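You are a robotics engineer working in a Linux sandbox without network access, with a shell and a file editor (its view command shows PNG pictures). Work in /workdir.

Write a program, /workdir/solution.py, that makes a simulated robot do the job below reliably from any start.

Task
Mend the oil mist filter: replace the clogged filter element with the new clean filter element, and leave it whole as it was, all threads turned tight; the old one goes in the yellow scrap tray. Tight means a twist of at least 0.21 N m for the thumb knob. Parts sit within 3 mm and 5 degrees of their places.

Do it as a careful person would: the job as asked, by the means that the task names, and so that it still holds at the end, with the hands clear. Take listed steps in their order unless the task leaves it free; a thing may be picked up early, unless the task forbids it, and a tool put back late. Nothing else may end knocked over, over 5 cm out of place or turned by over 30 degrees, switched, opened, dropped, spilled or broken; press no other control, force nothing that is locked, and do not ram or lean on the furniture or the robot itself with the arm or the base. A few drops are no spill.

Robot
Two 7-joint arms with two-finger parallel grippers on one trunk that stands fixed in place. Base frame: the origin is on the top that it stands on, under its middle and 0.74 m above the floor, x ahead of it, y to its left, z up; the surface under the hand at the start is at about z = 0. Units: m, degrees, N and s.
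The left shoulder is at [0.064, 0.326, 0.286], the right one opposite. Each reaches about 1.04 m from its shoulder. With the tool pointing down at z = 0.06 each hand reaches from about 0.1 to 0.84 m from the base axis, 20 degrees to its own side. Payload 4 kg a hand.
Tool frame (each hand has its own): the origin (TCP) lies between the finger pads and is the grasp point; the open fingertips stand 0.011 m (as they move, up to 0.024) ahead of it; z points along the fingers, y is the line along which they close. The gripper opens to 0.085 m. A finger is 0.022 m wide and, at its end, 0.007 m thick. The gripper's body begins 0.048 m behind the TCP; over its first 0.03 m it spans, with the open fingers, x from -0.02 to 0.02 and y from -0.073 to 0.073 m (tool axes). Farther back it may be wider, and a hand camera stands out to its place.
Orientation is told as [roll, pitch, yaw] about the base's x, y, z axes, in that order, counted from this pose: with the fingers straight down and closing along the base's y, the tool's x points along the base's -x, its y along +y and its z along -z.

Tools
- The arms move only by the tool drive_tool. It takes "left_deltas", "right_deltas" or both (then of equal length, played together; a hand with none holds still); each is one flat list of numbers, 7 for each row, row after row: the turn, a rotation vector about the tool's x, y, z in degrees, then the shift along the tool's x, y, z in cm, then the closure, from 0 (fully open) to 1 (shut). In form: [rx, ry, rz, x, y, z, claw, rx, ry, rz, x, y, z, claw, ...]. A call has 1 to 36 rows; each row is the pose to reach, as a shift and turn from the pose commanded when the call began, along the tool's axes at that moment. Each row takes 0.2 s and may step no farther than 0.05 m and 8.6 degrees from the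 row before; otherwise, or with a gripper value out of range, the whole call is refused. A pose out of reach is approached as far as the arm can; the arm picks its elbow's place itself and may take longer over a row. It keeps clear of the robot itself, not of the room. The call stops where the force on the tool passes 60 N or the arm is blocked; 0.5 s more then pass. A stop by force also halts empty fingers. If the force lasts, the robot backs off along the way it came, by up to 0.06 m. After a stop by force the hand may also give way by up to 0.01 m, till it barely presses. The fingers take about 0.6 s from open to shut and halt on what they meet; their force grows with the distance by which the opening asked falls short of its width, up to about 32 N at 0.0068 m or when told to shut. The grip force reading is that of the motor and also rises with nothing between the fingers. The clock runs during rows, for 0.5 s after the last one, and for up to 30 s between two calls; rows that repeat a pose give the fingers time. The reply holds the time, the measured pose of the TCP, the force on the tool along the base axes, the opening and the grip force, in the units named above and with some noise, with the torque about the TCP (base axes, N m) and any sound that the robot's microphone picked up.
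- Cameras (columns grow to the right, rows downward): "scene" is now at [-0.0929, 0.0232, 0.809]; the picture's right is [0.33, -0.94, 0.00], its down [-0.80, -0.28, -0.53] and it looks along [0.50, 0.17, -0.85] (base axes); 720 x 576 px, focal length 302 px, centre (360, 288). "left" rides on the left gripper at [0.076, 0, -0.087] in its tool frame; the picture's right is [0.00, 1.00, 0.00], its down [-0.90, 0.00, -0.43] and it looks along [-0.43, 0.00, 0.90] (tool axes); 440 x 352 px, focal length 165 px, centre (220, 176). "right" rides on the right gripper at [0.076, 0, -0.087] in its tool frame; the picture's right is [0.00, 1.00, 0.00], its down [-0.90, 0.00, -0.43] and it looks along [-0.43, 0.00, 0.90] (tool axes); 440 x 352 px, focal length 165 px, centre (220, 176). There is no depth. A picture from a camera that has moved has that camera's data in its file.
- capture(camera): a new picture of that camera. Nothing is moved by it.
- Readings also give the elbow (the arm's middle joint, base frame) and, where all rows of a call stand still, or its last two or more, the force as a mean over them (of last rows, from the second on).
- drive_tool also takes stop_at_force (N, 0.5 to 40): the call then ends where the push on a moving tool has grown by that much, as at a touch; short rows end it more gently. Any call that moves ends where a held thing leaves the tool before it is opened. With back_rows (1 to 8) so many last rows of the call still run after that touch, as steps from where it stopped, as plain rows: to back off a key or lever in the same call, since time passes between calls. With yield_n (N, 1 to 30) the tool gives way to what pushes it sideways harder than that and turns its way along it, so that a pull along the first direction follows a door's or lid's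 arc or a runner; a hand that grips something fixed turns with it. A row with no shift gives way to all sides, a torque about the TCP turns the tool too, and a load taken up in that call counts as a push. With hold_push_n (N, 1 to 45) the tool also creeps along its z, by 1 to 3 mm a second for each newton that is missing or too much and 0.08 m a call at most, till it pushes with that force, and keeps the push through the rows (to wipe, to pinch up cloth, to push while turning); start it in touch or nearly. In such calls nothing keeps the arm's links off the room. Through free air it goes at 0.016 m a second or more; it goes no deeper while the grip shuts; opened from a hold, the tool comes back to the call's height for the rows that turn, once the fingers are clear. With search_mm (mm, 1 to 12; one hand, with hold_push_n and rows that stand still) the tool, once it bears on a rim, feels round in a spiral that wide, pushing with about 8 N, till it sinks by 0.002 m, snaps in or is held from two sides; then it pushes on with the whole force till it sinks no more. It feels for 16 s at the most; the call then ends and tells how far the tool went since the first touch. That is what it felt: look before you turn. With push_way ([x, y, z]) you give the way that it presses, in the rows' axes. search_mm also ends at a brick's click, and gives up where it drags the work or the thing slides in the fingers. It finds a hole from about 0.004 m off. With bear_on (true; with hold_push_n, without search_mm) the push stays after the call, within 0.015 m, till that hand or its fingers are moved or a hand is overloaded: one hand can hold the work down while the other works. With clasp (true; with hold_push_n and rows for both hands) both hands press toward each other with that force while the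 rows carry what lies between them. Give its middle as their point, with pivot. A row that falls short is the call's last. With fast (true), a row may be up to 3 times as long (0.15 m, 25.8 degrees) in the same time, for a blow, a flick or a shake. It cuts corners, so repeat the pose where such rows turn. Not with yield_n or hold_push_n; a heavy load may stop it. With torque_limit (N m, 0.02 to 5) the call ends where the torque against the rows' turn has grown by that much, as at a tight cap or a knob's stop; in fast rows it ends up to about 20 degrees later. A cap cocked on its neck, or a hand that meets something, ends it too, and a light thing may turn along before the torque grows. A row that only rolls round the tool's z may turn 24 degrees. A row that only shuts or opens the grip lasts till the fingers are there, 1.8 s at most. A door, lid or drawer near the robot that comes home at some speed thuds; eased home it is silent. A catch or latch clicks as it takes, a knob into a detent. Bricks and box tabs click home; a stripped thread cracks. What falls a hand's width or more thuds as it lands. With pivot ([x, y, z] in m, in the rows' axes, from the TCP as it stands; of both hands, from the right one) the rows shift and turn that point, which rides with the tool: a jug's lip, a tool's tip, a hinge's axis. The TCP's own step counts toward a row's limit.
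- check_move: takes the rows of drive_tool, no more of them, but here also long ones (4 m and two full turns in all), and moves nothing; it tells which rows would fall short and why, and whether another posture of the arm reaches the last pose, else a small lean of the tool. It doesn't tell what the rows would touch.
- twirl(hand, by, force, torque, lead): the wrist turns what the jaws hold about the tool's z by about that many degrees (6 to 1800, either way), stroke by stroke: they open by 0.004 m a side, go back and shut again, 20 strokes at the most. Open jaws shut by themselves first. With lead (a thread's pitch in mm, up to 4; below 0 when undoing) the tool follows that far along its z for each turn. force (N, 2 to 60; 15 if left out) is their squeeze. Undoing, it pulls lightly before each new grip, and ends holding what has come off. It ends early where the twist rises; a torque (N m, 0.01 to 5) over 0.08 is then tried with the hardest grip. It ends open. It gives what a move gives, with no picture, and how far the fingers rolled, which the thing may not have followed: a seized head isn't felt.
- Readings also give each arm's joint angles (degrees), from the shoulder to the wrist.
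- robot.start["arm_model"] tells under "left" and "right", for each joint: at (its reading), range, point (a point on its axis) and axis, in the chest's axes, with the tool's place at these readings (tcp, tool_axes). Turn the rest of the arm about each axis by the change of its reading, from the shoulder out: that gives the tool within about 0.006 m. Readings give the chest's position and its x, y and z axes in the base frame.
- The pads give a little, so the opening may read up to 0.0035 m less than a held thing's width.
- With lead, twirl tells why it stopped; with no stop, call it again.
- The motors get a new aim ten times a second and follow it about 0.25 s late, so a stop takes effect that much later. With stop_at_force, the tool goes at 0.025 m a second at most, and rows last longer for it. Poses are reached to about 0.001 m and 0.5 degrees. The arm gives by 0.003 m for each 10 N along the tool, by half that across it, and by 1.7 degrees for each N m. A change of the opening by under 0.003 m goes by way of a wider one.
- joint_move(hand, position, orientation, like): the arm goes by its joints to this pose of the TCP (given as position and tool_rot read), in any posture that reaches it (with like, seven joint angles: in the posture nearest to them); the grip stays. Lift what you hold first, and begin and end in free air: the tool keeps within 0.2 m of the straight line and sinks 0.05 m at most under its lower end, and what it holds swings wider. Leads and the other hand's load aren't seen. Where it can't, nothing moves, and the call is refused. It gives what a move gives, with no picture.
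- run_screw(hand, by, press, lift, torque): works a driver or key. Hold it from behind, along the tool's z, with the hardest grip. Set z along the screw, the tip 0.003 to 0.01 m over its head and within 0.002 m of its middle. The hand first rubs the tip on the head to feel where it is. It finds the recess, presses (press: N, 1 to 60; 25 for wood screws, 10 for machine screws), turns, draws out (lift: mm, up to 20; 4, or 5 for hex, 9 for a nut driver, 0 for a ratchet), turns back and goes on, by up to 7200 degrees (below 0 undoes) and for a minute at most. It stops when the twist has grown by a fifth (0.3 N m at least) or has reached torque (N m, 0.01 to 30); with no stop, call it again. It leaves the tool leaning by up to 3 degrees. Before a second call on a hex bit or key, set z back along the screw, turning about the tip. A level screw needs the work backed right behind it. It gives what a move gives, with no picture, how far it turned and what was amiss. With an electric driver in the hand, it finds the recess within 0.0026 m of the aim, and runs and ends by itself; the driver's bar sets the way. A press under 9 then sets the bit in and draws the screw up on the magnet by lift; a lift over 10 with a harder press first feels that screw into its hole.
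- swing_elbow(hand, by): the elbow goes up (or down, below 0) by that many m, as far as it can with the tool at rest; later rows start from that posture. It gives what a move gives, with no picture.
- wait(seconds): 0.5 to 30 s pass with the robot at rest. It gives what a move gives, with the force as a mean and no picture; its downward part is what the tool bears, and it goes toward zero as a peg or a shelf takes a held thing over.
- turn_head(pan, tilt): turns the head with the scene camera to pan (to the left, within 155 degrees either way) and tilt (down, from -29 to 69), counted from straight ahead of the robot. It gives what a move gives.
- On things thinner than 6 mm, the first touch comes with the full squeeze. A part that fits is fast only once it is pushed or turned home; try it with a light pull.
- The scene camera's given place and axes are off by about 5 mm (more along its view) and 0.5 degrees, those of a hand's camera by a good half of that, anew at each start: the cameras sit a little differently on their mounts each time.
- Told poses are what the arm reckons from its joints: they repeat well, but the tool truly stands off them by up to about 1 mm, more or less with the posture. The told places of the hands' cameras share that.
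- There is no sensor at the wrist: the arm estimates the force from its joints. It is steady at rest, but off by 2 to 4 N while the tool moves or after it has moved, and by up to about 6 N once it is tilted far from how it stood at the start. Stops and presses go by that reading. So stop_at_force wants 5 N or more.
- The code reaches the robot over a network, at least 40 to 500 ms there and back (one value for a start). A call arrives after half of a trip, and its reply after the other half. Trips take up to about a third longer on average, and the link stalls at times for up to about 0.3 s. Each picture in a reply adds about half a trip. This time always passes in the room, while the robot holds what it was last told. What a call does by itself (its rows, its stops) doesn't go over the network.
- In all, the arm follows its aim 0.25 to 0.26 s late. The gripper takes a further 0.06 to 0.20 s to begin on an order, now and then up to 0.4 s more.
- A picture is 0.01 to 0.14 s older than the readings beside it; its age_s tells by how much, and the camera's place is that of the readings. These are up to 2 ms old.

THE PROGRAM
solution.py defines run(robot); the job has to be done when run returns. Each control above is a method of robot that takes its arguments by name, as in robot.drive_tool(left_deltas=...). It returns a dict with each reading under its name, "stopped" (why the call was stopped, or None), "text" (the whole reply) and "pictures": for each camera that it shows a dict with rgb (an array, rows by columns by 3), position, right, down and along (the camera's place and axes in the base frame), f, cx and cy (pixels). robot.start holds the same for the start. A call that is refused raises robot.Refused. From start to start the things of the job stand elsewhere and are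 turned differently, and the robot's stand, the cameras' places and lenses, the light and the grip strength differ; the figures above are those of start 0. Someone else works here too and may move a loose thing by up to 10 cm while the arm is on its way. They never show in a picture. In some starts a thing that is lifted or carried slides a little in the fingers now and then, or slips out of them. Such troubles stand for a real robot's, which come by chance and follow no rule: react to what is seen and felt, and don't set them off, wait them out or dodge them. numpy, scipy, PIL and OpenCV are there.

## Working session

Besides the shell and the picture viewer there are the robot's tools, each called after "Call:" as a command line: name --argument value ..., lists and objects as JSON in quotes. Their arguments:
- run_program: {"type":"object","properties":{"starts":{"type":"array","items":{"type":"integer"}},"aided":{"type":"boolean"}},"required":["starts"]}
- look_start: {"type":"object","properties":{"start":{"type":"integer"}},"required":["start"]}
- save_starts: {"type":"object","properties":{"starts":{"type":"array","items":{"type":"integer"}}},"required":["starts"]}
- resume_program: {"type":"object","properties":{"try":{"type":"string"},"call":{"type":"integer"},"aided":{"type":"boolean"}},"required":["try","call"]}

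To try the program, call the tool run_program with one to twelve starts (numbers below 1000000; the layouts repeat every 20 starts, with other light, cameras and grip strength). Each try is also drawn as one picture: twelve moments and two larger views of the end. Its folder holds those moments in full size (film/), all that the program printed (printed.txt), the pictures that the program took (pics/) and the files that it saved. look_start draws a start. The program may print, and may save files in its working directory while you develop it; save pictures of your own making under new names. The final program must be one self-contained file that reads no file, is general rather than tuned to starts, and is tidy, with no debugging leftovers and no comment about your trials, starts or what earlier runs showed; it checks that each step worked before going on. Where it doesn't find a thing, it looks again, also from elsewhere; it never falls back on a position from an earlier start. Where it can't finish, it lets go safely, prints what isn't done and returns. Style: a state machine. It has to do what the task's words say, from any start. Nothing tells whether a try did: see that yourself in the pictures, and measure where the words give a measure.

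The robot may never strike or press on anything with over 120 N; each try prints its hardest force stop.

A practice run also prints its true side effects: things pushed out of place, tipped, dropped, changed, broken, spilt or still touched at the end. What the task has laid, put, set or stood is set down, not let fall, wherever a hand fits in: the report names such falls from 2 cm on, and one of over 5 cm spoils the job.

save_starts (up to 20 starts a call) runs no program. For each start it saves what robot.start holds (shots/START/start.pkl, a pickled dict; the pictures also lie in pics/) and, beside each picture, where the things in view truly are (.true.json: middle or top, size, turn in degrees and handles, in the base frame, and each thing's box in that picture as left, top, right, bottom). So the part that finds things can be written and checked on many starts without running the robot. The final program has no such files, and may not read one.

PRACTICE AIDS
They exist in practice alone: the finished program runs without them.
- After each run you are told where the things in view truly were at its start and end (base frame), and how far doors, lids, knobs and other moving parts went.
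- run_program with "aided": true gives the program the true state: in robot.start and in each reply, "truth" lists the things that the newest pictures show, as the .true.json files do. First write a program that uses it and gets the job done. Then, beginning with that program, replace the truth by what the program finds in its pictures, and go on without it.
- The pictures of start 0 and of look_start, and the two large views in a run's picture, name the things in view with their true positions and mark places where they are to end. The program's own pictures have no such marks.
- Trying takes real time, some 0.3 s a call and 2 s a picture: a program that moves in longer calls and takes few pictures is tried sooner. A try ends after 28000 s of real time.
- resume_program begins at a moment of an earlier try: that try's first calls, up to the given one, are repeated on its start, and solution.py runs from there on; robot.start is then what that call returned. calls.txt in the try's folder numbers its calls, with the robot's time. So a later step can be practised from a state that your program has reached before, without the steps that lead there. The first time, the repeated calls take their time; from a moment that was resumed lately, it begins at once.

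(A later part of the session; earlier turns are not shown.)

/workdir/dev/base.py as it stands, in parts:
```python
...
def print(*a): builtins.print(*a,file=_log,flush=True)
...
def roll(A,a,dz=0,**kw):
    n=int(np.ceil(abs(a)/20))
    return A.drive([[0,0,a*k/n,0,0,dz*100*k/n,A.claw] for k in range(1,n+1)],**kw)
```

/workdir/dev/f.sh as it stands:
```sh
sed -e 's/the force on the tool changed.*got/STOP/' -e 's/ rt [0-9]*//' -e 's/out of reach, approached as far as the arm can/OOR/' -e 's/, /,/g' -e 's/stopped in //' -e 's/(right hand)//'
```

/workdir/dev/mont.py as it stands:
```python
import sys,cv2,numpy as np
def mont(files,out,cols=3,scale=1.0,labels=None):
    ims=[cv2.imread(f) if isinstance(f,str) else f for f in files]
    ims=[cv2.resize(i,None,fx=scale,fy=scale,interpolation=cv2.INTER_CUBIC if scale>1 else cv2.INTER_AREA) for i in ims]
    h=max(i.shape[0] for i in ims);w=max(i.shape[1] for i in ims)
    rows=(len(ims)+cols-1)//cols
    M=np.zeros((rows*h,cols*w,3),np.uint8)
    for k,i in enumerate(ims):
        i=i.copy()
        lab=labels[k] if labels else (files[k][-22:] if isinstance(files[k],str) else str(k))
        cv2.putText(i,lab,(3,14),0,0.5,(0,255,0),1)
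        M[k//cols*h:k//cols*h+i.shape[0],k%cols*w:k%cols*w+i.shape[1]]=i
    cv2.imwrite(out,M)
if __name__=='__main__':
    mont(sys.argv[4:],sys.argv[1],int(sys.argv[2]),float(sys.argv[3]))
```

View /workdir/v/a.png

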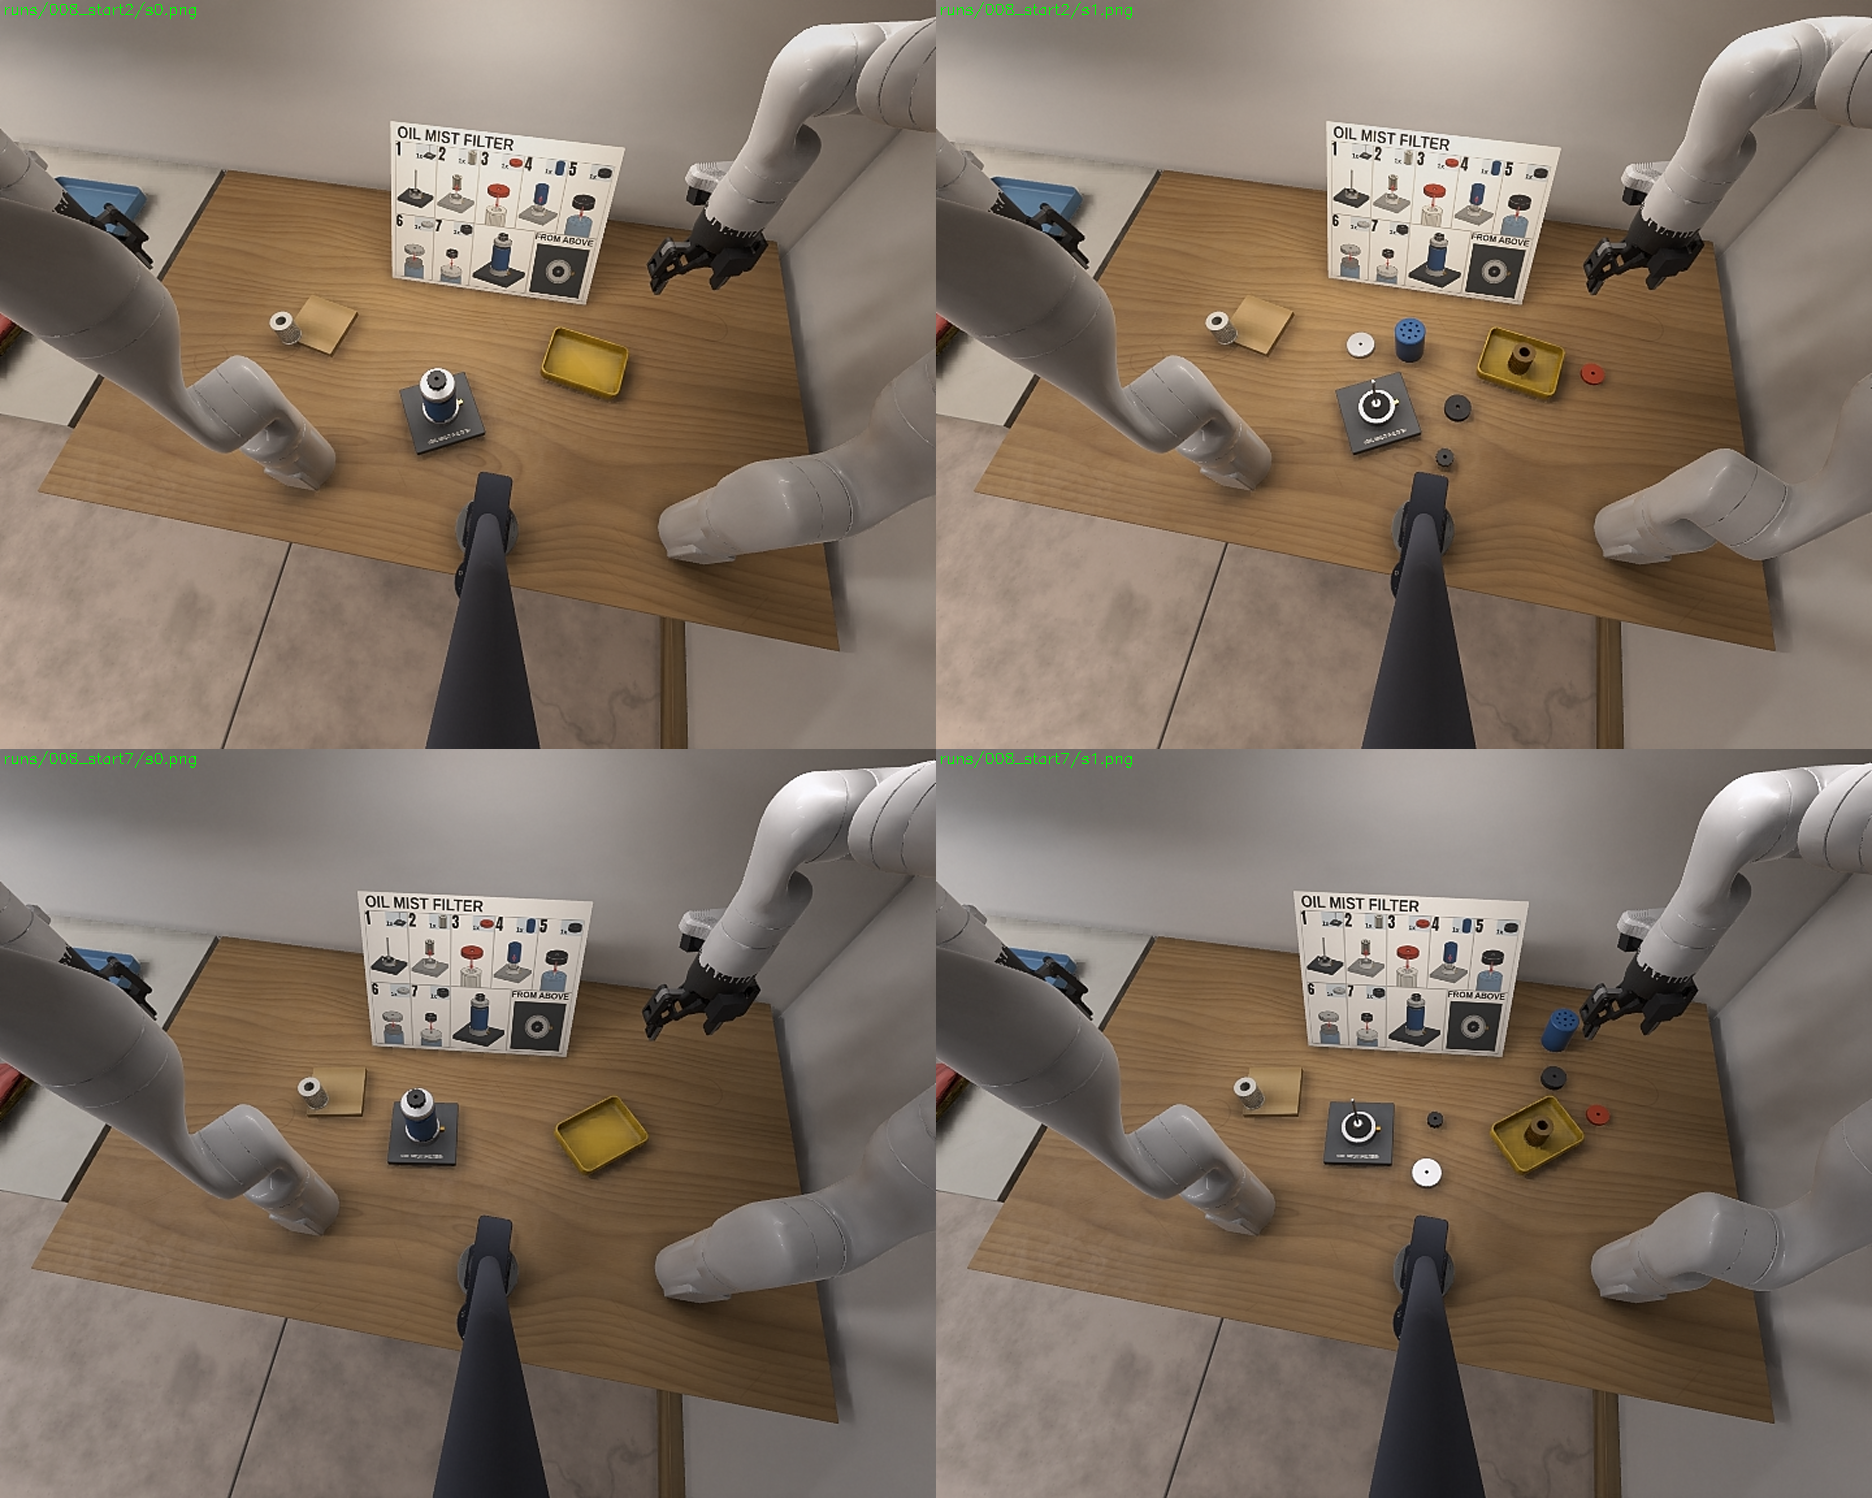

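```bash
cd /workdir/runs/008_start2; python ../../dev/mont.py ../../v/a.png 4 1.1 cal0.png cal1.png cal2.png cal3.png 03_parked_thumb.png 04_stack_vent.png 08_stack_charcoal.png 12_stack_filter.png 16_stack_seal.png 20_stack_clogged.png bare.png 25_hover_clean.png 27_aim_clean.png 31_hover_seal.png 33_aim_seal.png 37_hover_filter.png 39_aim_filter.png 49_hover_vent.png 51_aim_vent.png 57_aim_thumb.png
```

```text
(no output)
```

View /workdir/v/a.png

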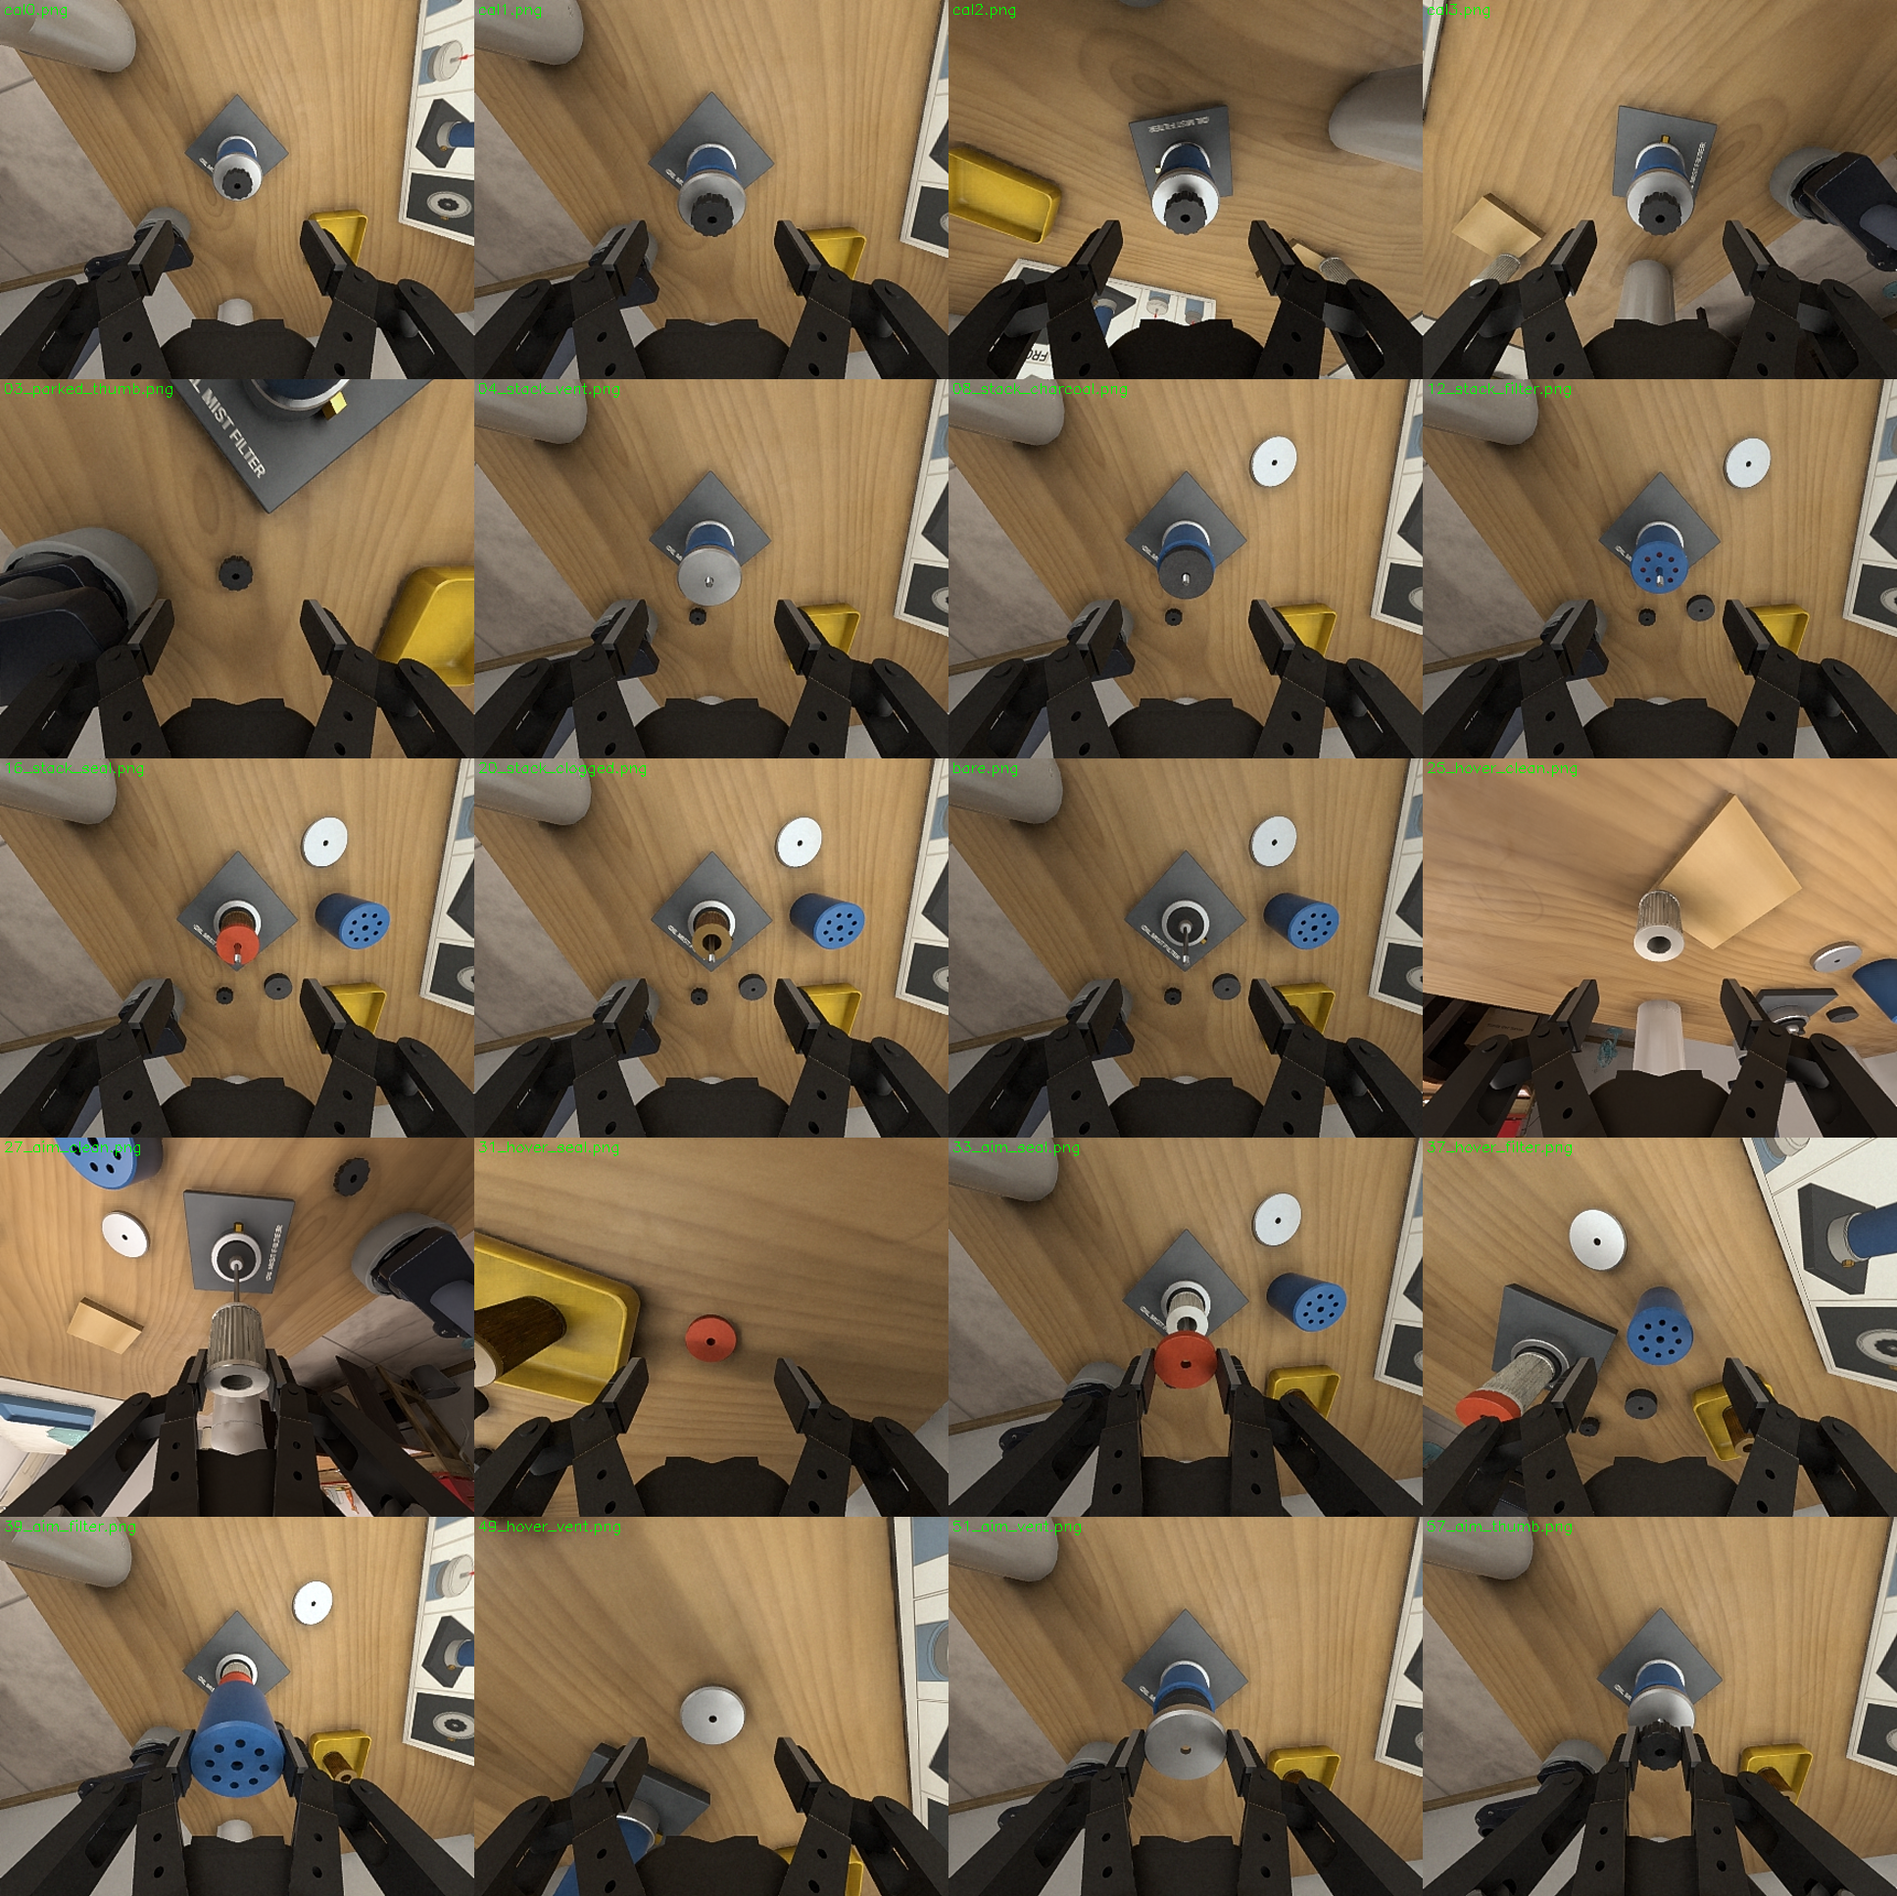

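```bash
cd /workdir; grep -h twirl runs/00[345]*/printed.txt runs/00[345]*/log.txt runs/009*/log.txt 2>/dev/null | sh dev/f.sh | cut -c1-420 | head -24; python - <<'E'
import json,glob,numpy as np,pickle
for s in range(20):
    T={}
    for f in glob.glob(f'shots/{s}/pics/*.true.json'):
        t=json.load(open(f));t=t.get('things',t) if isinstance(t,dict) else t
        for x in t:T[x['name']]=x
    c=T['filter stand']['centre'];e=T.get('clean filter element');l=T['filter leaflet'];y=T['yellow scrap tray']['centre']
    r=lambda p,sg:round(np.hypot(p[0]-.06,p[1]+sg*.33),2)
    print(s,'stand',c[:2],r(c,1),r(c,-1),'el',e and (e['centre'],r(e['centre'],1),r(e['centre'],-1)),'leaf',l['centre'][:2],l['yaw'],'tray',y[:2],r(y,1),'board',T.get('spares board',{}).get('centre'))
st=pickle.load(open('shots/0/start.pkl','rb'));print(st['arm_model']['right']);print(st.keys())
E
```

```text
twirl t 99.0 [0.2576,0.0861,0.1651] [-0.4,0.2,-180.0] F [0.1,0.1,0.0] T [-0.05,0.14,0.01] w 0.0476 gf 0.1 j7 -94.7 stop None ['fingers rolled: -720.0','strokes: 5'] []
twirl t 167.7 [0.2579,0.0859,0.1677] [-0.8,0.5,-94.3] F [-1.0,0.1,-1.4] T [-0.05,-0.1,0.02] w 0.0476 gf 0.1 j7 -166.7 stop None ['fingers rolled: -423.0','strokes: 7'] []
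twirl t 237.3 [0.2574,0.0862,0.1701] [0.0,-0.4,-103.9] F [-1.9,0.5,-0.9] T [-0.23,-0.26,-0.01] w 0.0447 gf 0.1 j7 -153.6 stop None ['fingers rolled: -710.0','strokes: 5'] []
twirl t 273.8 [0.2578,0.0871,0.1775] [0.1,-0.7,-100.1] F [-0.5,0.3,-1.2] T [-0.11,-0.05,-0.03] w 0.0319 gf 31.5 j7 -153.6 stop it has come off its thread and is still held ['fingers rolled: -340.0','strokes: 3'] []
0 stand [0.258, 0.086] 0.46 0.31 el ([0.408, 0.378, 0.028], np.float64(0.79), np.float64(0.35)) leaf [0.594, 0.138] -96.0 tray [0.361, -0.146] 0.35 board [0.309, 0.406, 0.008]
1 stand [0.246, 0.137] 0.5 0.27 el ([0.376, 0.346, 0.02], np.float64(0.75), np.float64(0.32)) leaf [0.569, 0.182] -92.0 tray [0.322, -0.096] 0.35 board [0.277, 0.402, 0.008]
2 stand [0.194, 0.116] 0.47 0.25 el ([0.299, 0.448, 0.043], np.float64(0.81), np.float64(0.27)) leaf [0.582, 0.078] -90.0 tray [0.342, -0.137] 0.34 board [0.339, 0.399, 0.008]
3 stand [0.239, 0.078] 0.45 0.31 el ([0.256, 0.322, 0.028], np.float64(0.68), np.float64(0.2)) leaf [0.503, 0.195] -83.0 tray [0.205, -0.149] 0.23 board [0.231, 0.453, 0.008]
4 stand [0.306, 0.116] 0.51 0.33 el ([0.214, 0.401, 0.028], np.float64(0.75), np.float64(0.17)) leaf [0.599, 0.212] -93.0 tray [0.361, -0.086] 0.39 board [0.302, 0.478, 0.008]
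5 stand [0.219, 0.067] 0.43 0.31 el ([0.325, 0.221, 0.028], np.float64(0.61), np.float64(0.29)) leaf [0.536, 0.126] -86.0 tray [0.294, -0.164] 0.29 board [0.305, 0.364, 0.008]
6 stand [0.343, 0.25] 0.65 0.29 el ([0.332, 0.448, 0.028], np.float64(0.82), np.float64(0.3)) leaf [0.586, 0.305] -93.0 tray [0.372, -0.064] 0.41 board [0.308, 0.56, 0.008]
7 stand [0.238, 0.161] 0.52 0.25 el ([0.271, 0.387, 0.043], np.float64(0.75), np.float64(0.22)) leaf [0.543, 0.117] -84.0 tray [0.289, -0.177] 0.28 board [0.301, 0.357, 0.008]
8 stand [0.236, 0.19] 0.55 0.22 el ([0.349, 0.458, 0.028], np.float64(0.84), np.float64(0.32)) leaf [0.603, 0.133] -85.0 tray [0.322, -0.154] 0.32 board [0.296, 0.383, 0.008]
9 stand [0.206, 0.034] 0.39 0.33 el ([0.15, 0.24, 0.028], np.float64(0.58), np.float64(0.13)) leaf [0.521, 0.077] -90.0 tray [0.213, -0.165] 0.23 board [0.274, 0.393, 0.008]
10 stand [0.227, 0.23] 0.58 0.19 el ([0.355, 0.472, 0.043], np.float64(0.85), np.float64(0.33)) leaf [0.602, 0.152] -98.0 tray [0.309, -0.14] 0.31 board [0.325, 0.45, 0.008]
11 stand [0.274, 0.145] 0.52 0.28 el ([0.42, 0.417, 0.028], np.float64(0.83), np.float64(0.37)) leaf [0.592, 0.146] -98.0 tray [0.339, -0.158] 0.33 board [0.302, 0.413, 0.008]
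12 stand [0.212, 0.084] 0.44 0.29 el ([0.269, 0.48, 0.028], np.float64(0.84), np.float64(0.26)) leaf [0.575, 0.114] -89.0 tray [0.278, -0.143] 0.29 board [0.248, 0.362, 0.008]
13 stand [0.371, 0.191] 0.61 0.34 el ([0.234, 0.323, 0.028], np.float64(0.68), np.float64(0.17)) leaf [0.604, 0.087] -97.0 tray [0.343, -0.156] 0.33 board [0.335, 0.42, 0.008]
14 stand [0.221, 0.312] 0.66 0.16 el ([0.243, 0.559, 0.043], np.float64(0.91), np.float64(0.29)) leaf [0.499, 0.257] -81.0 tray [0.272, -0.025] 0.37 board [0.275, 0.535, 0.008]
15 stand [0.333, 0.059] 0.48 0.38 el ([0.239, 0.196, 0.028], np.float64(0.56), np.float64(0.22)) leaf [0.597, 0.115] -91.0 tray [0.368, -0.19] 0.34 board [0.318, 0.381, 0.008]
16 stand [0.244, 0.15] 0.51 0.26 el ([0.389, 0.388, 0.028], np.float64(0.79), np.float64(0.33)) leaf [0.617, 0.189] -88.0 tray [0.348, -0.09] 0.37 board [0.331, 0.512, 0.008]
17 stand [0.227, 0.169] 0.53 0.23 el ([0.231, 0.392, 0.028], np.float64(0.74), np.float64(0.18)) leaf [0.558, 0.235] -93.0 tray [0.254, -0.082] 0.31 board [0.27, 0.507, 0.008]
18 stand [0.36, 0.225] 0.63 0.32 el ([0.388, 0.391, 0.043], np.float64(0.79), np.float64(0.33)) leaf [0.589, 0.178] -93.0 tray [0.309, -0.087] 0.35 board [0.365, 0.429, 0.008]
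19 stand [0.246, 0.08] 0.45 0.31 el ([0.278, 0.375, 0.043], np.float64(0.74), np.float64(0.22)) leaf [0.532, 0.139] -85.0 tray [0.292, -0.176] 0.28 board [0.251, 0.406, 0.008]
{'at': [2.92, 21.56, -35.35, 87.49, 12.7, 75.01, 140.36], 'range': [[-175.0, 175.0], [-126.0, 126.0], [-175.0, 175.0], [2.0, 145.0], [-175.0, 175.0], [-117.0, 117.0], [-175.0, 175.0]], 'point': [[0.06, -0.33, -0.1283], [0.0603, -0.3354, 0.0], [0.1378, -0.3378, 0.1957], [0.2113, -0.3288, 0.3927], [0.3626, -0.1953, 0.3401], [0.4412, -0.1298, 0.3127], [0.4411, -0.1296, 0.1453]], 'axis': [[0.0, 0.0, 1.0], [-0.051, 0.9987, 0.0], [-0.367, -0.0187, -0.93], [-0.579, 0.7871, 0.2126], [-0.7434, -0.6167, 0.2587], [-0.6384, 0.7697, 0.0002], [0.0002, -0.0002, 1.0]], 'slides': [False, False, False, False, False, False, False], 'tcp': [0.4411, -0.1296, 0.0032], 'tool_axes': [[-1.0, -0.0006, 0.0002], [-0.0006, 1.0, 0.0002], [-0.0002, 0.0002, -1.0]]}
dict_keys(['stopped', 'text', 'time', 'left_position', 'left_tool_rot', 'left_ft_force', 'left_wrist_torque', 'left_grip_width', 'left_gripper_force', 'left_joint angles', 'left_elbow', 'right_position', 'right_tool_rot', 'right_ft_force', 'right_wrist_torque', 'right_grip_width', 'right_gripper_force', 'right_joint angles', 'right_elbow', 'chest position', 'chest axes', 'head pan, tilt', 'pictures', 'arm_model'])
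```

```bash
mkdir -p /workdir/src && cd /workdir && cat > dev/p1.py <<'E'
import numpy as np, cv2, pickle, glob, sys
sys.path.insert(0,'dev')
from mont import mont
def ramp(x,a,b): return np.clip((x-a)/(b-a),0,1)
def maps(pic):
    rgb=np.asarray(pic['rgb']).astype(np.float32)
    log=np.log(cv2.GaussianBlur(rgb,(0,0),0.7)+6)
    F=np.dstack([log[...,0]-log[...,1],log[...,1]-log[...,2],log[...,1]])
    w=(abs(F[...,0]-0.23)<0.12)&(abs(F[...,1]-0.37)<0.15)&(F[...,2]>4)
    ref=np.median(F[w],0)
    a,b,l=(F-ref).transpose(2,0,1)
    cool=-(0.2*a+0.33*b)/0.149
    blue=ramp(cool,1.35,1.85)
    grey=ramp(cool,0.3,0.65)-blue
    return dict(grey=grey,pale=grey*ramp(l,-0.5,-0.1),dark=grey*ramp(l,-0.1,-0.4),blue=blue,red=ramp(a-0.3*b,0.2,0.4),yellow=ramp(b-1.5*abs(a),0.08,0.25)*ramp(l,-1.3,-0.9),brown=ramp(cool,0.3,0)*ramp(l,-0.3,-0.8))
if __name__=='__main__':
    ims=[];lab=[]
    for f in sys.argv[1:]:
        pic=pickle.load(open(f,'rb'));M=maps(pic);im=np.asarray(pic['rgb'])[:,:,::-1]
        col=dict(pale=(255,255,255),dark=(0,200,0),blue=(255,0,0),red=(0,0,255),yellow=(0,255,255),brown=(255,0,255))
        o=sum(M[k][...,None]*np.array(c) for k,c in col.items())+np.clip(M['grey']-M['pale']-M['dark'],0,1)[...,None]*100
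        o=np.clip(o,0,255).astype(np.uint8)
        if im.shape[1]>500: im=im[70:422,160:600];o=o[70:422,160:600]
        ims+=[im,o];lab+=[f[5:],'']
    mont(ims,'v/a.png',4,1.1,lab)
E
python dev/p1.py runs/008_start2/s1.pkl runs/008_start18/s1.pkl runs/008_start10/20_stack_clogged.pkl runs/008_start16/23_parked_clogged.pkl runs/008_start8/25_hover_clean.pkl runs/008_start10/cal2.pkl runs/009_start1/s0.pkl runs/009_start1/l0.pkl runs/008_start18/21_held_clogged.pkl runs/008_start0/lost_right.pkl
```

```text
(no output)
```

View /workdir/v/a.png

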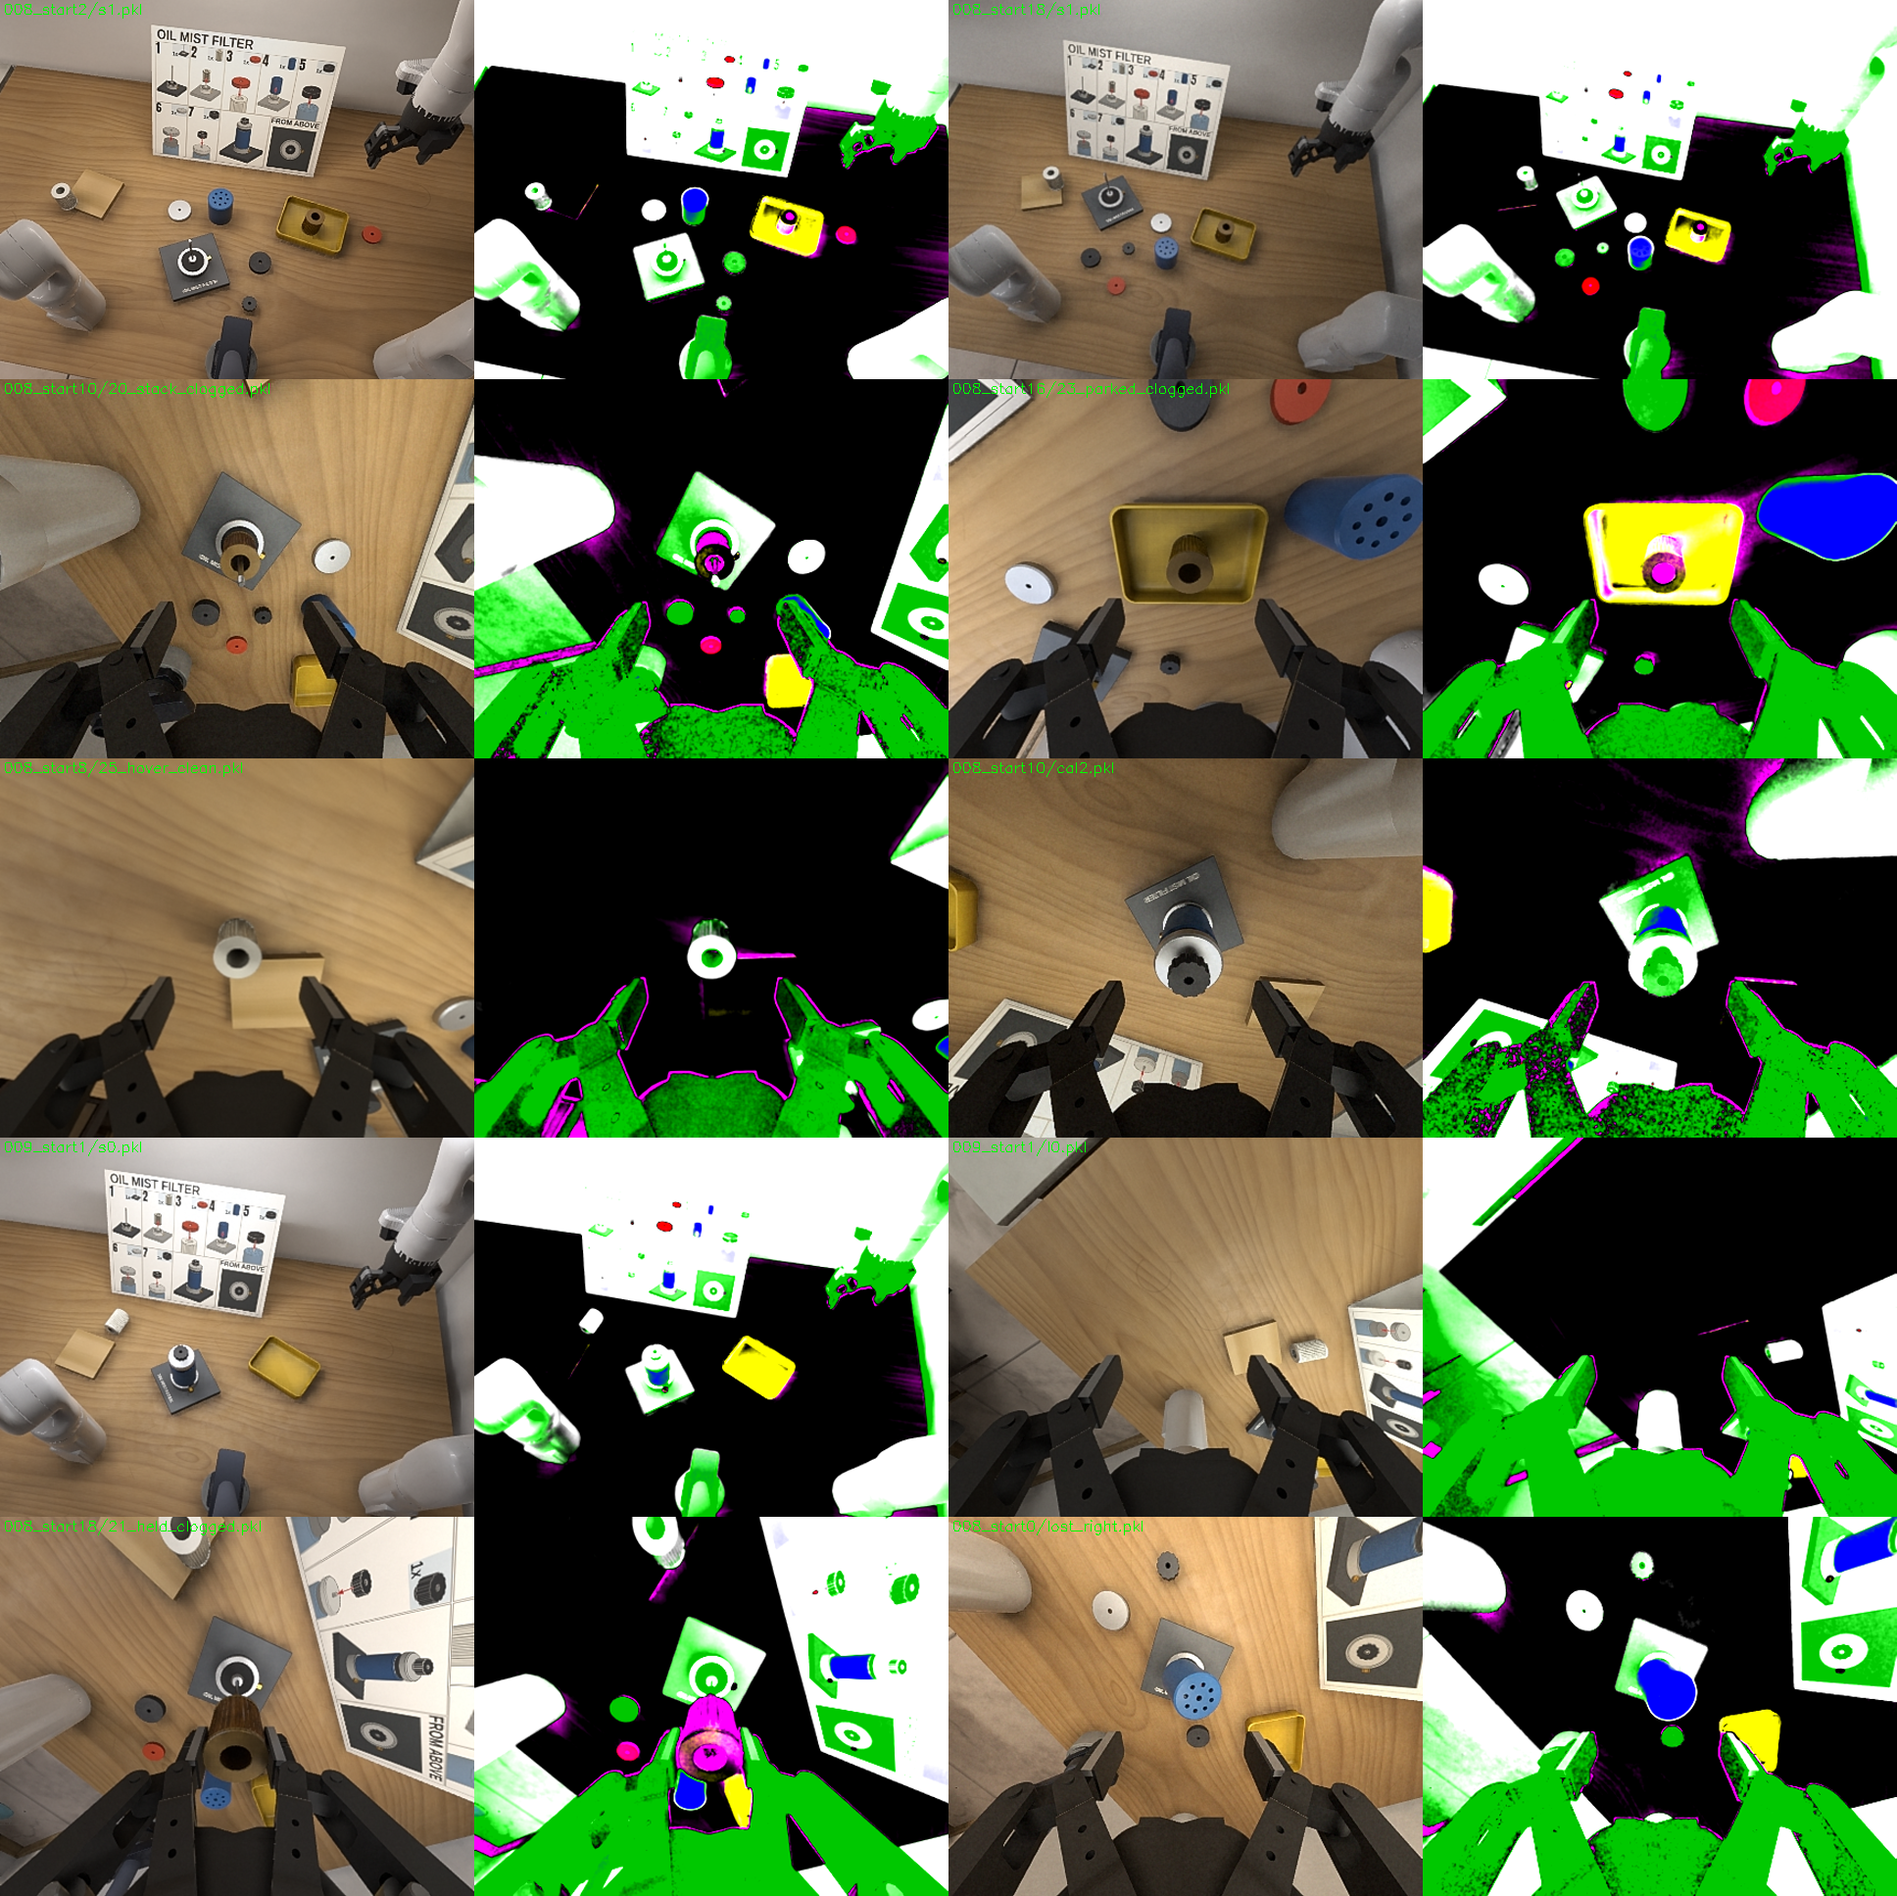

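```bash
cd /workdir && cat > dev/see0.py <<'E'
import numpy as np, cv2
from scipy.optimize import least_squares
from scipy.spatial.transform import Rotation
UP=np.array([0,0,1.])
def ramp(x,a,b): return np.clip((x-a)/(b-a),0,1)
def unit(v): return v/np.maximum(np.linalg.norm(v,axis=-1,keepdims=True),1e-9)
def turn(axis,deg): return Rotation.from_euler(axis,deg,degrees=True).as_matrix()
def cylinder(d,h,n=32):
    a=np.linspace(0,2*np.pi,n,endpoint=False)
    return np.array([[d/2*np.cos(t),d/2*np.sin(t),z] for z in(-h/2,h/2) for t in a])
def box(xs,ys,zs): return np.array([[x,y,z] for x in xs for y in ys for z in zs],float)
class View:
    def __init__(s,pic,mount=np.zeros(6)):
        s.told=np.array(pic['position'],float),np.array([pic['right'],pic['down'],pic['along']],float)
        s.f=pic['f'];s.c=np.array([pic['cx'],pic['cy']])-0.5;s.k1=0
        s.aim(mount)
        s.rgb=cv2.GaussianBlur(np.asarray(pic['rgb']).astype(np.float32),(0,0),0.7)
        s.log=log=np.log(s.rgb+6)
        F=np.dstack([log[...,0]-log[...,1],log[...,1]-log[...,2],log[...,1]])
        w=(abs(F[...,0]-0.23)<0.12)&(abs(F[...,1]-0.37)<0.15)&(F[...,2]>4)
        a,b,l=(F-np.median(F[w],0)).transpose(2,0,1)
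        cool=-(0.2*a+0.33*b)/0.149
        blue=ramp(cool,1.25,1.7);grey=ramp(cool,0.25,0.6)-blue
        s.maps=dict(grey=grey,pale=grey*ramp(l,-1.0,-0.5),dark=grey*ramp(l,0.2,-0.15),blue=blue,red=ramp(a-0.3*b,0.2,0.4),yellow=ramp(b-1.5*abs(a),0.08,0.25)*ramp(l,-1.3,-0.9),brown=ramp(cool,0.3,0)*ramp(l,-0.1,-0.6))
        s.seen=np.ones(l.shape,np.float32)
    def aim(s,m):
        p,A=s.told
        s.pos=p+m[:3]@A;s.axes=Rotation.from_rotvec(m[3:6]).as_matrix()@A
    def project(s,P):
        q=(P-s.pos)@s.axes.T
        u=q[...,:2]/np.maximum(q[...,2:],0.01)
        if s.k1: u=u*(1+s.k1*(u**2).sum(-1,keepdims=True))
        return s.c+s.f*u
    def hide(s,P,margin):
        h=cv2.convexHull(np.clip(s.project(P),-5000,5000).astype(np.int32))
        cv2.fillConvexPoly(s.seen,h,0);cv2.polylines(s.seen,[h],True,0,2*margin)
def sample(im,uv):
    flat=uv.reshape(len(uv),-1,2).astype(np.float32)
    return cv2.remap(im,flat,None,cv2.INTER_LINEAR).reshape(uv.shape[:-1]+im.shape[2:])
def outline(uv,count,sides):
    a=np.linspace(0,2*np.pi,sides,endpoint=False)
    corner=np.argmax(np.stack([np.cos(a),np.sin(a)],1)@uv.transpose(0,2,1),axis=2)
    n=np.arange(len(uv))[:,None]
    nxt=np.roll(corner,-1,1);seg=uv[n,nxt]-uv[n,corner];L=np.linalg.norm(seg,axis=2);end=np.cumsum(L,1)
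    at=end[:,-1:]*(np.arange(count)+0.5)/count
    k=np.minimum((end[:,None,:]<at[:,:,None]).sum(2),sides-1)
    fr=(1-(end[n,k]-at)/np.maximum(L[n,k],1e-9))[...,None]
    return uv[n,corner[n,k]]+fr*seg[n,k],unit(seg[n,k][...,::-1]*[1,-1]),(corner[n,k],nxt[n,k],fr)
def border(v,colour,inner,outer):
    ci=sample(v.maps[colour],inner);co=sample(v.maps[colour],outer)
    con=ramp(np.abs(sample(v.log,inner)-sample(v.log,outer)).max(-1),0.15,0.5)
    seen=sample(v.seen,inner)*sample(v.seen,outer)
    return np.maximum(ci-co,0.6*ci*con)*seen,seen
def edges(v,P,colour,reach,count=120):
    p,n,(i0,i1,fr)=outline(v.project(P)[None],count,64)
    p,n=p[0][:,None],n[0][:,None]
    s=np.arange(-reach,reach+0.01,0.25)[:,None]
    step,_=border(v,colour,p+(s-2)*n,p+(s+2)*n)
    g=np.linalg.norm(sample(v.rgb,p+(s+0.6)*n)-sample(v.rgb,p+(s-0.6)*n),axis=-1)
    q=step**2*np.sqrt(g)*np.exp(-0.5*(s[:,0]/reach)**2)
    k=q.argmax(1);r=np.arange(count)
    near=(abs(s[:,0]-s[k])<=1.5)*g**3+1e-9
    off=(near*s[:,0]).sum(1)/near.sum(1)
    return i0[0],i1[0],fr[0],n[:,0],p[:,0]+off[:,None]*n[:,0],step[r,k]**2
def fit(model,x0,spread,reaches=(8,4,2.5,2),dbg=None):
    x0=np.array(x0,float);spread=np.array(spread,float);z=np.zeros(len(x0))
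    for reach in reaches:
        found=[edges(v,P,c,reach) for v,P,c in model(x0+z*spread)]
        def res(z):
            out=[]
            for (v,P,_),(i0,i1,fr,n,t,w) in zip(model(x0+z*spread),found):
                uv=v.project(P);e=((uv[i0]*(1-fr)+uv[i1]*fr-t)*n).sum(1)
                out.append(w*np.sign(e)*np.sqrt(np.log1p((e/(reach/4))**2)))
            return np.concatenate(out+[z*PRIOR])
        sol=least_squares(res,z,max_nfev=12,diff_step=None);z=sol.x
    x=x0+z*spread
    if dbg is not None:
        for (v,P,_),(i0,i1,fr,n,t,w) in zip(model(x),found):
            uv=v.project(P);m=uv[i0]*(1-fr)+uv[i1]*fr;dbg.append((v,m,t,w,((m-t)*n).sum(1)))
    model(x)
    return x
PRIOR=3
def draw(dbg,S=5,half=70):
    out={}
    for v,m,t,w,e in dbg:
        if id(v) not in out:
            c=np.round(m.mean(0)).astype(int)-half
            M=np.array([[S,0,(0.5-c[0])*S-.5],[0,S,(0.5-c[1])*S-.5]],float)
            out[id(v)]=(cv2.warpAffine((v.rgb[:,:,::-1]*(0.6+0.4*v.seen[...,None])).astype(np.uint8),M,(2*half*S,2*half*S),flags=cv2.INTER_CUBIC),M)
        im,M=out[id(v)]
        for a,b,ww in zip(m,t,w):
            cv2.circle(im,tuple(np.round(M[:,:2]@a+M[:,2]).astype(int).tolist()),1,(0,0,255),-1)
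            if ww>0.2: cv2.circle(im,tuple(np.round(M[:,:2]@b+M[:,2]).astype(int).tolist()),1,(0,255,0) if ww>0.5 else (255,255,0),-1)
    return [o[0] for o in out.values()]
E
cat > dev/t1.py <<'E'
import sys,pickle,glob,time
sys.path.insert(0,'dev')
from see0 import *
from mont import mont
np.set_printoptions(precision=2,suppress=True,linewidth=200)
ims=[]
for d in sorted(glob.glob('runs/00[89]*')):
    fs=sorted(glob.glob(d+'/cal*.pkl'))
    if len(fs)<4: continue
    pics=[pickle.load(open(f,'rb')) for f in fs];V=[View(p) for p in pics]
    T={t['name']:t for t in pics[0]['truth']};c=np.array(T['filter stand']['centre']);c[2]=0;yaw=T['filter stand']['yaw']
    f0=V[0].f
    def model(x):
        out=[];c=np.array([x[0],x[1],0])
        for v in V:
            v.aim(x[3:9]);v.f=f0*(1+x[13])
            out+=[(v,box((-x[9],x[9]),(-x[9],x[9]),(0,x[10]))@turn('z',x[2]).T+c,'grey'),(v,cylinder(x[11],0.011)+c+0.1315*UP,'pale'),(v,cylinder(x[12],0.012)+c+0.150*UP,'dark')]
        return out
    dbg=[];t=time.time()
    x=fit(model,[c[0],c[1],yaw,0,0,0,0,0,0,.065,.012,.058,.031,0],[.01,.01,5,.003,.003,.003,.005,.005,.005,.002,.004,.002,.002,1e-6],dbg=dbg)
    print(d[5:],f0,(x[:2]-c[:2])*1e3,round(x[2]-yaw,1),x[3:6]*1e3,np.degrees(x[6:9]),x[9:]*1e3,round(np.median(np.concatenate([abs(e[w>.5]) for _,_,_,w,e in dbg])),2),round(time.time()-t,1))
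    ims+=draw(dbg,4,60)[len(ims)%4:][:1]
mont(ims,'v/a.png',4)
E
python dev/t1.py
```

```text
008_start0 165.3 [-1.26  0.1 ] 0.0 [ 1.67  3.7  -3.56] [-0.25  0.19  0.11] [64.89 18.16 55.46 31.29 -0.  ] 0.29 1.0
008_start10 165.3 [1.68 0.94] 0.1 [-1.91 -1.1   2.88] [-0.03  0.03 -0.01] [65.09 18.31 55.65 31.47  0.  ] 0.29 1.0
008_start11 165.3 [ 0.12 -0.55] 0.1 [-0.36  1.48  0.63] [-0.02  0.11  0.04] [65.49 16.17 55.38 31.25  0.  ] 0.25 1.0
008_start12 165.3 [0.67 0.84] 0.2 [-0.55  0.72  0.54] [-0.12  0.12  0.05] [65.7  15.54 55.82 30.98 -0.  ] 0.27 1.0
008_start13 165.3 [ 0.38 -1.35] -0.4 [ 1.62  0.46 -1.1 ] [-0.16  0.09  0.06] [64.99 16.9  55.59 30.73 -0.  ] 0.24 0.8
008_start16 165.3 [-0.04  1.27] -0.1 [-2.09  1.65  3.24] [-0.08  0.46  0.19] [66.15 15.76 56.11 31.78  0.  ] 0.27 1.0
008_start18 165.3 [ 0.61 -1.  ] 0.5 [ 0.87  0.93 -1.22] [-0.2   0.08  0.05] [64.5  18.65 55.46 30.97 -0.  ] 0.24 0.8
008_start2 165.3 [-0.52 -1.41] -0.3 [0.2  0.46 0.93] [-0.21 -0.07 -0.03] [65.21 17.75 55.56 31.61 -0.  ] 0.31 1.0
008_start3 165.3 [0.88 0.73] -0.1 [ 3.62  1.39 -0.31] [-0.07 -0.06  0.02] [65.7  15.74 55.63 31.29 -0.  ] 0.33 1.1
008_start4 165.3 [-0.41 -0.  ] 0.1 [-0.64  0.78  2.8 ] [-0.07  0.09  0.04] [65.97 14.96 56.21 31.52  0.  ] 0.29 1.0
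008_start7 165.3 [-0.5 -0.3] 0.1 [-0.31  1.2  -2.62] [-0.21 -0.01 -0.  ] [65.28 16.15 54.89 31.12 -0.  ] 0.23 1.0
008_start8 165.3 [-0.08 -0.07] -0.0 [ 2.41  1.46 -0.98] [0.01 0.14 0.11] [64.98 16.29 54.43 30.32 -0.  ] 0.25 1.0
009_start1 165.3 [0.07 0.45] -0.3 [-0.45  0.83 -2.19] [-0.15  0.32  0.15] [65.01 16.78 55.41 30.52 -0.  ] 0.24 0.9
009_start17 165.3 [-0.01  1.21] 0.4 [ 1.65 -1.22 -3.83] [-0.38 -0.21 -0.08] [64.67 17.43 55.2  30.79 -0.  ] 0.25 0.8
009_start19 165.3 [1.22 1.02] 0.2 [-1.7   1.37 -5.38] [-0.39  0.06  0.  ] [65.37 16.86 55.4  31.01 -0.  ] 0.23 1.0
009_start9 165.3 [-0.39  0.04] -0.2 [-1.02  1.14 -5.08] [-0.17 -0.11 -0.07] [64.88 16.32 54.66 30.58 -0.  ] 0.27 1.0
```

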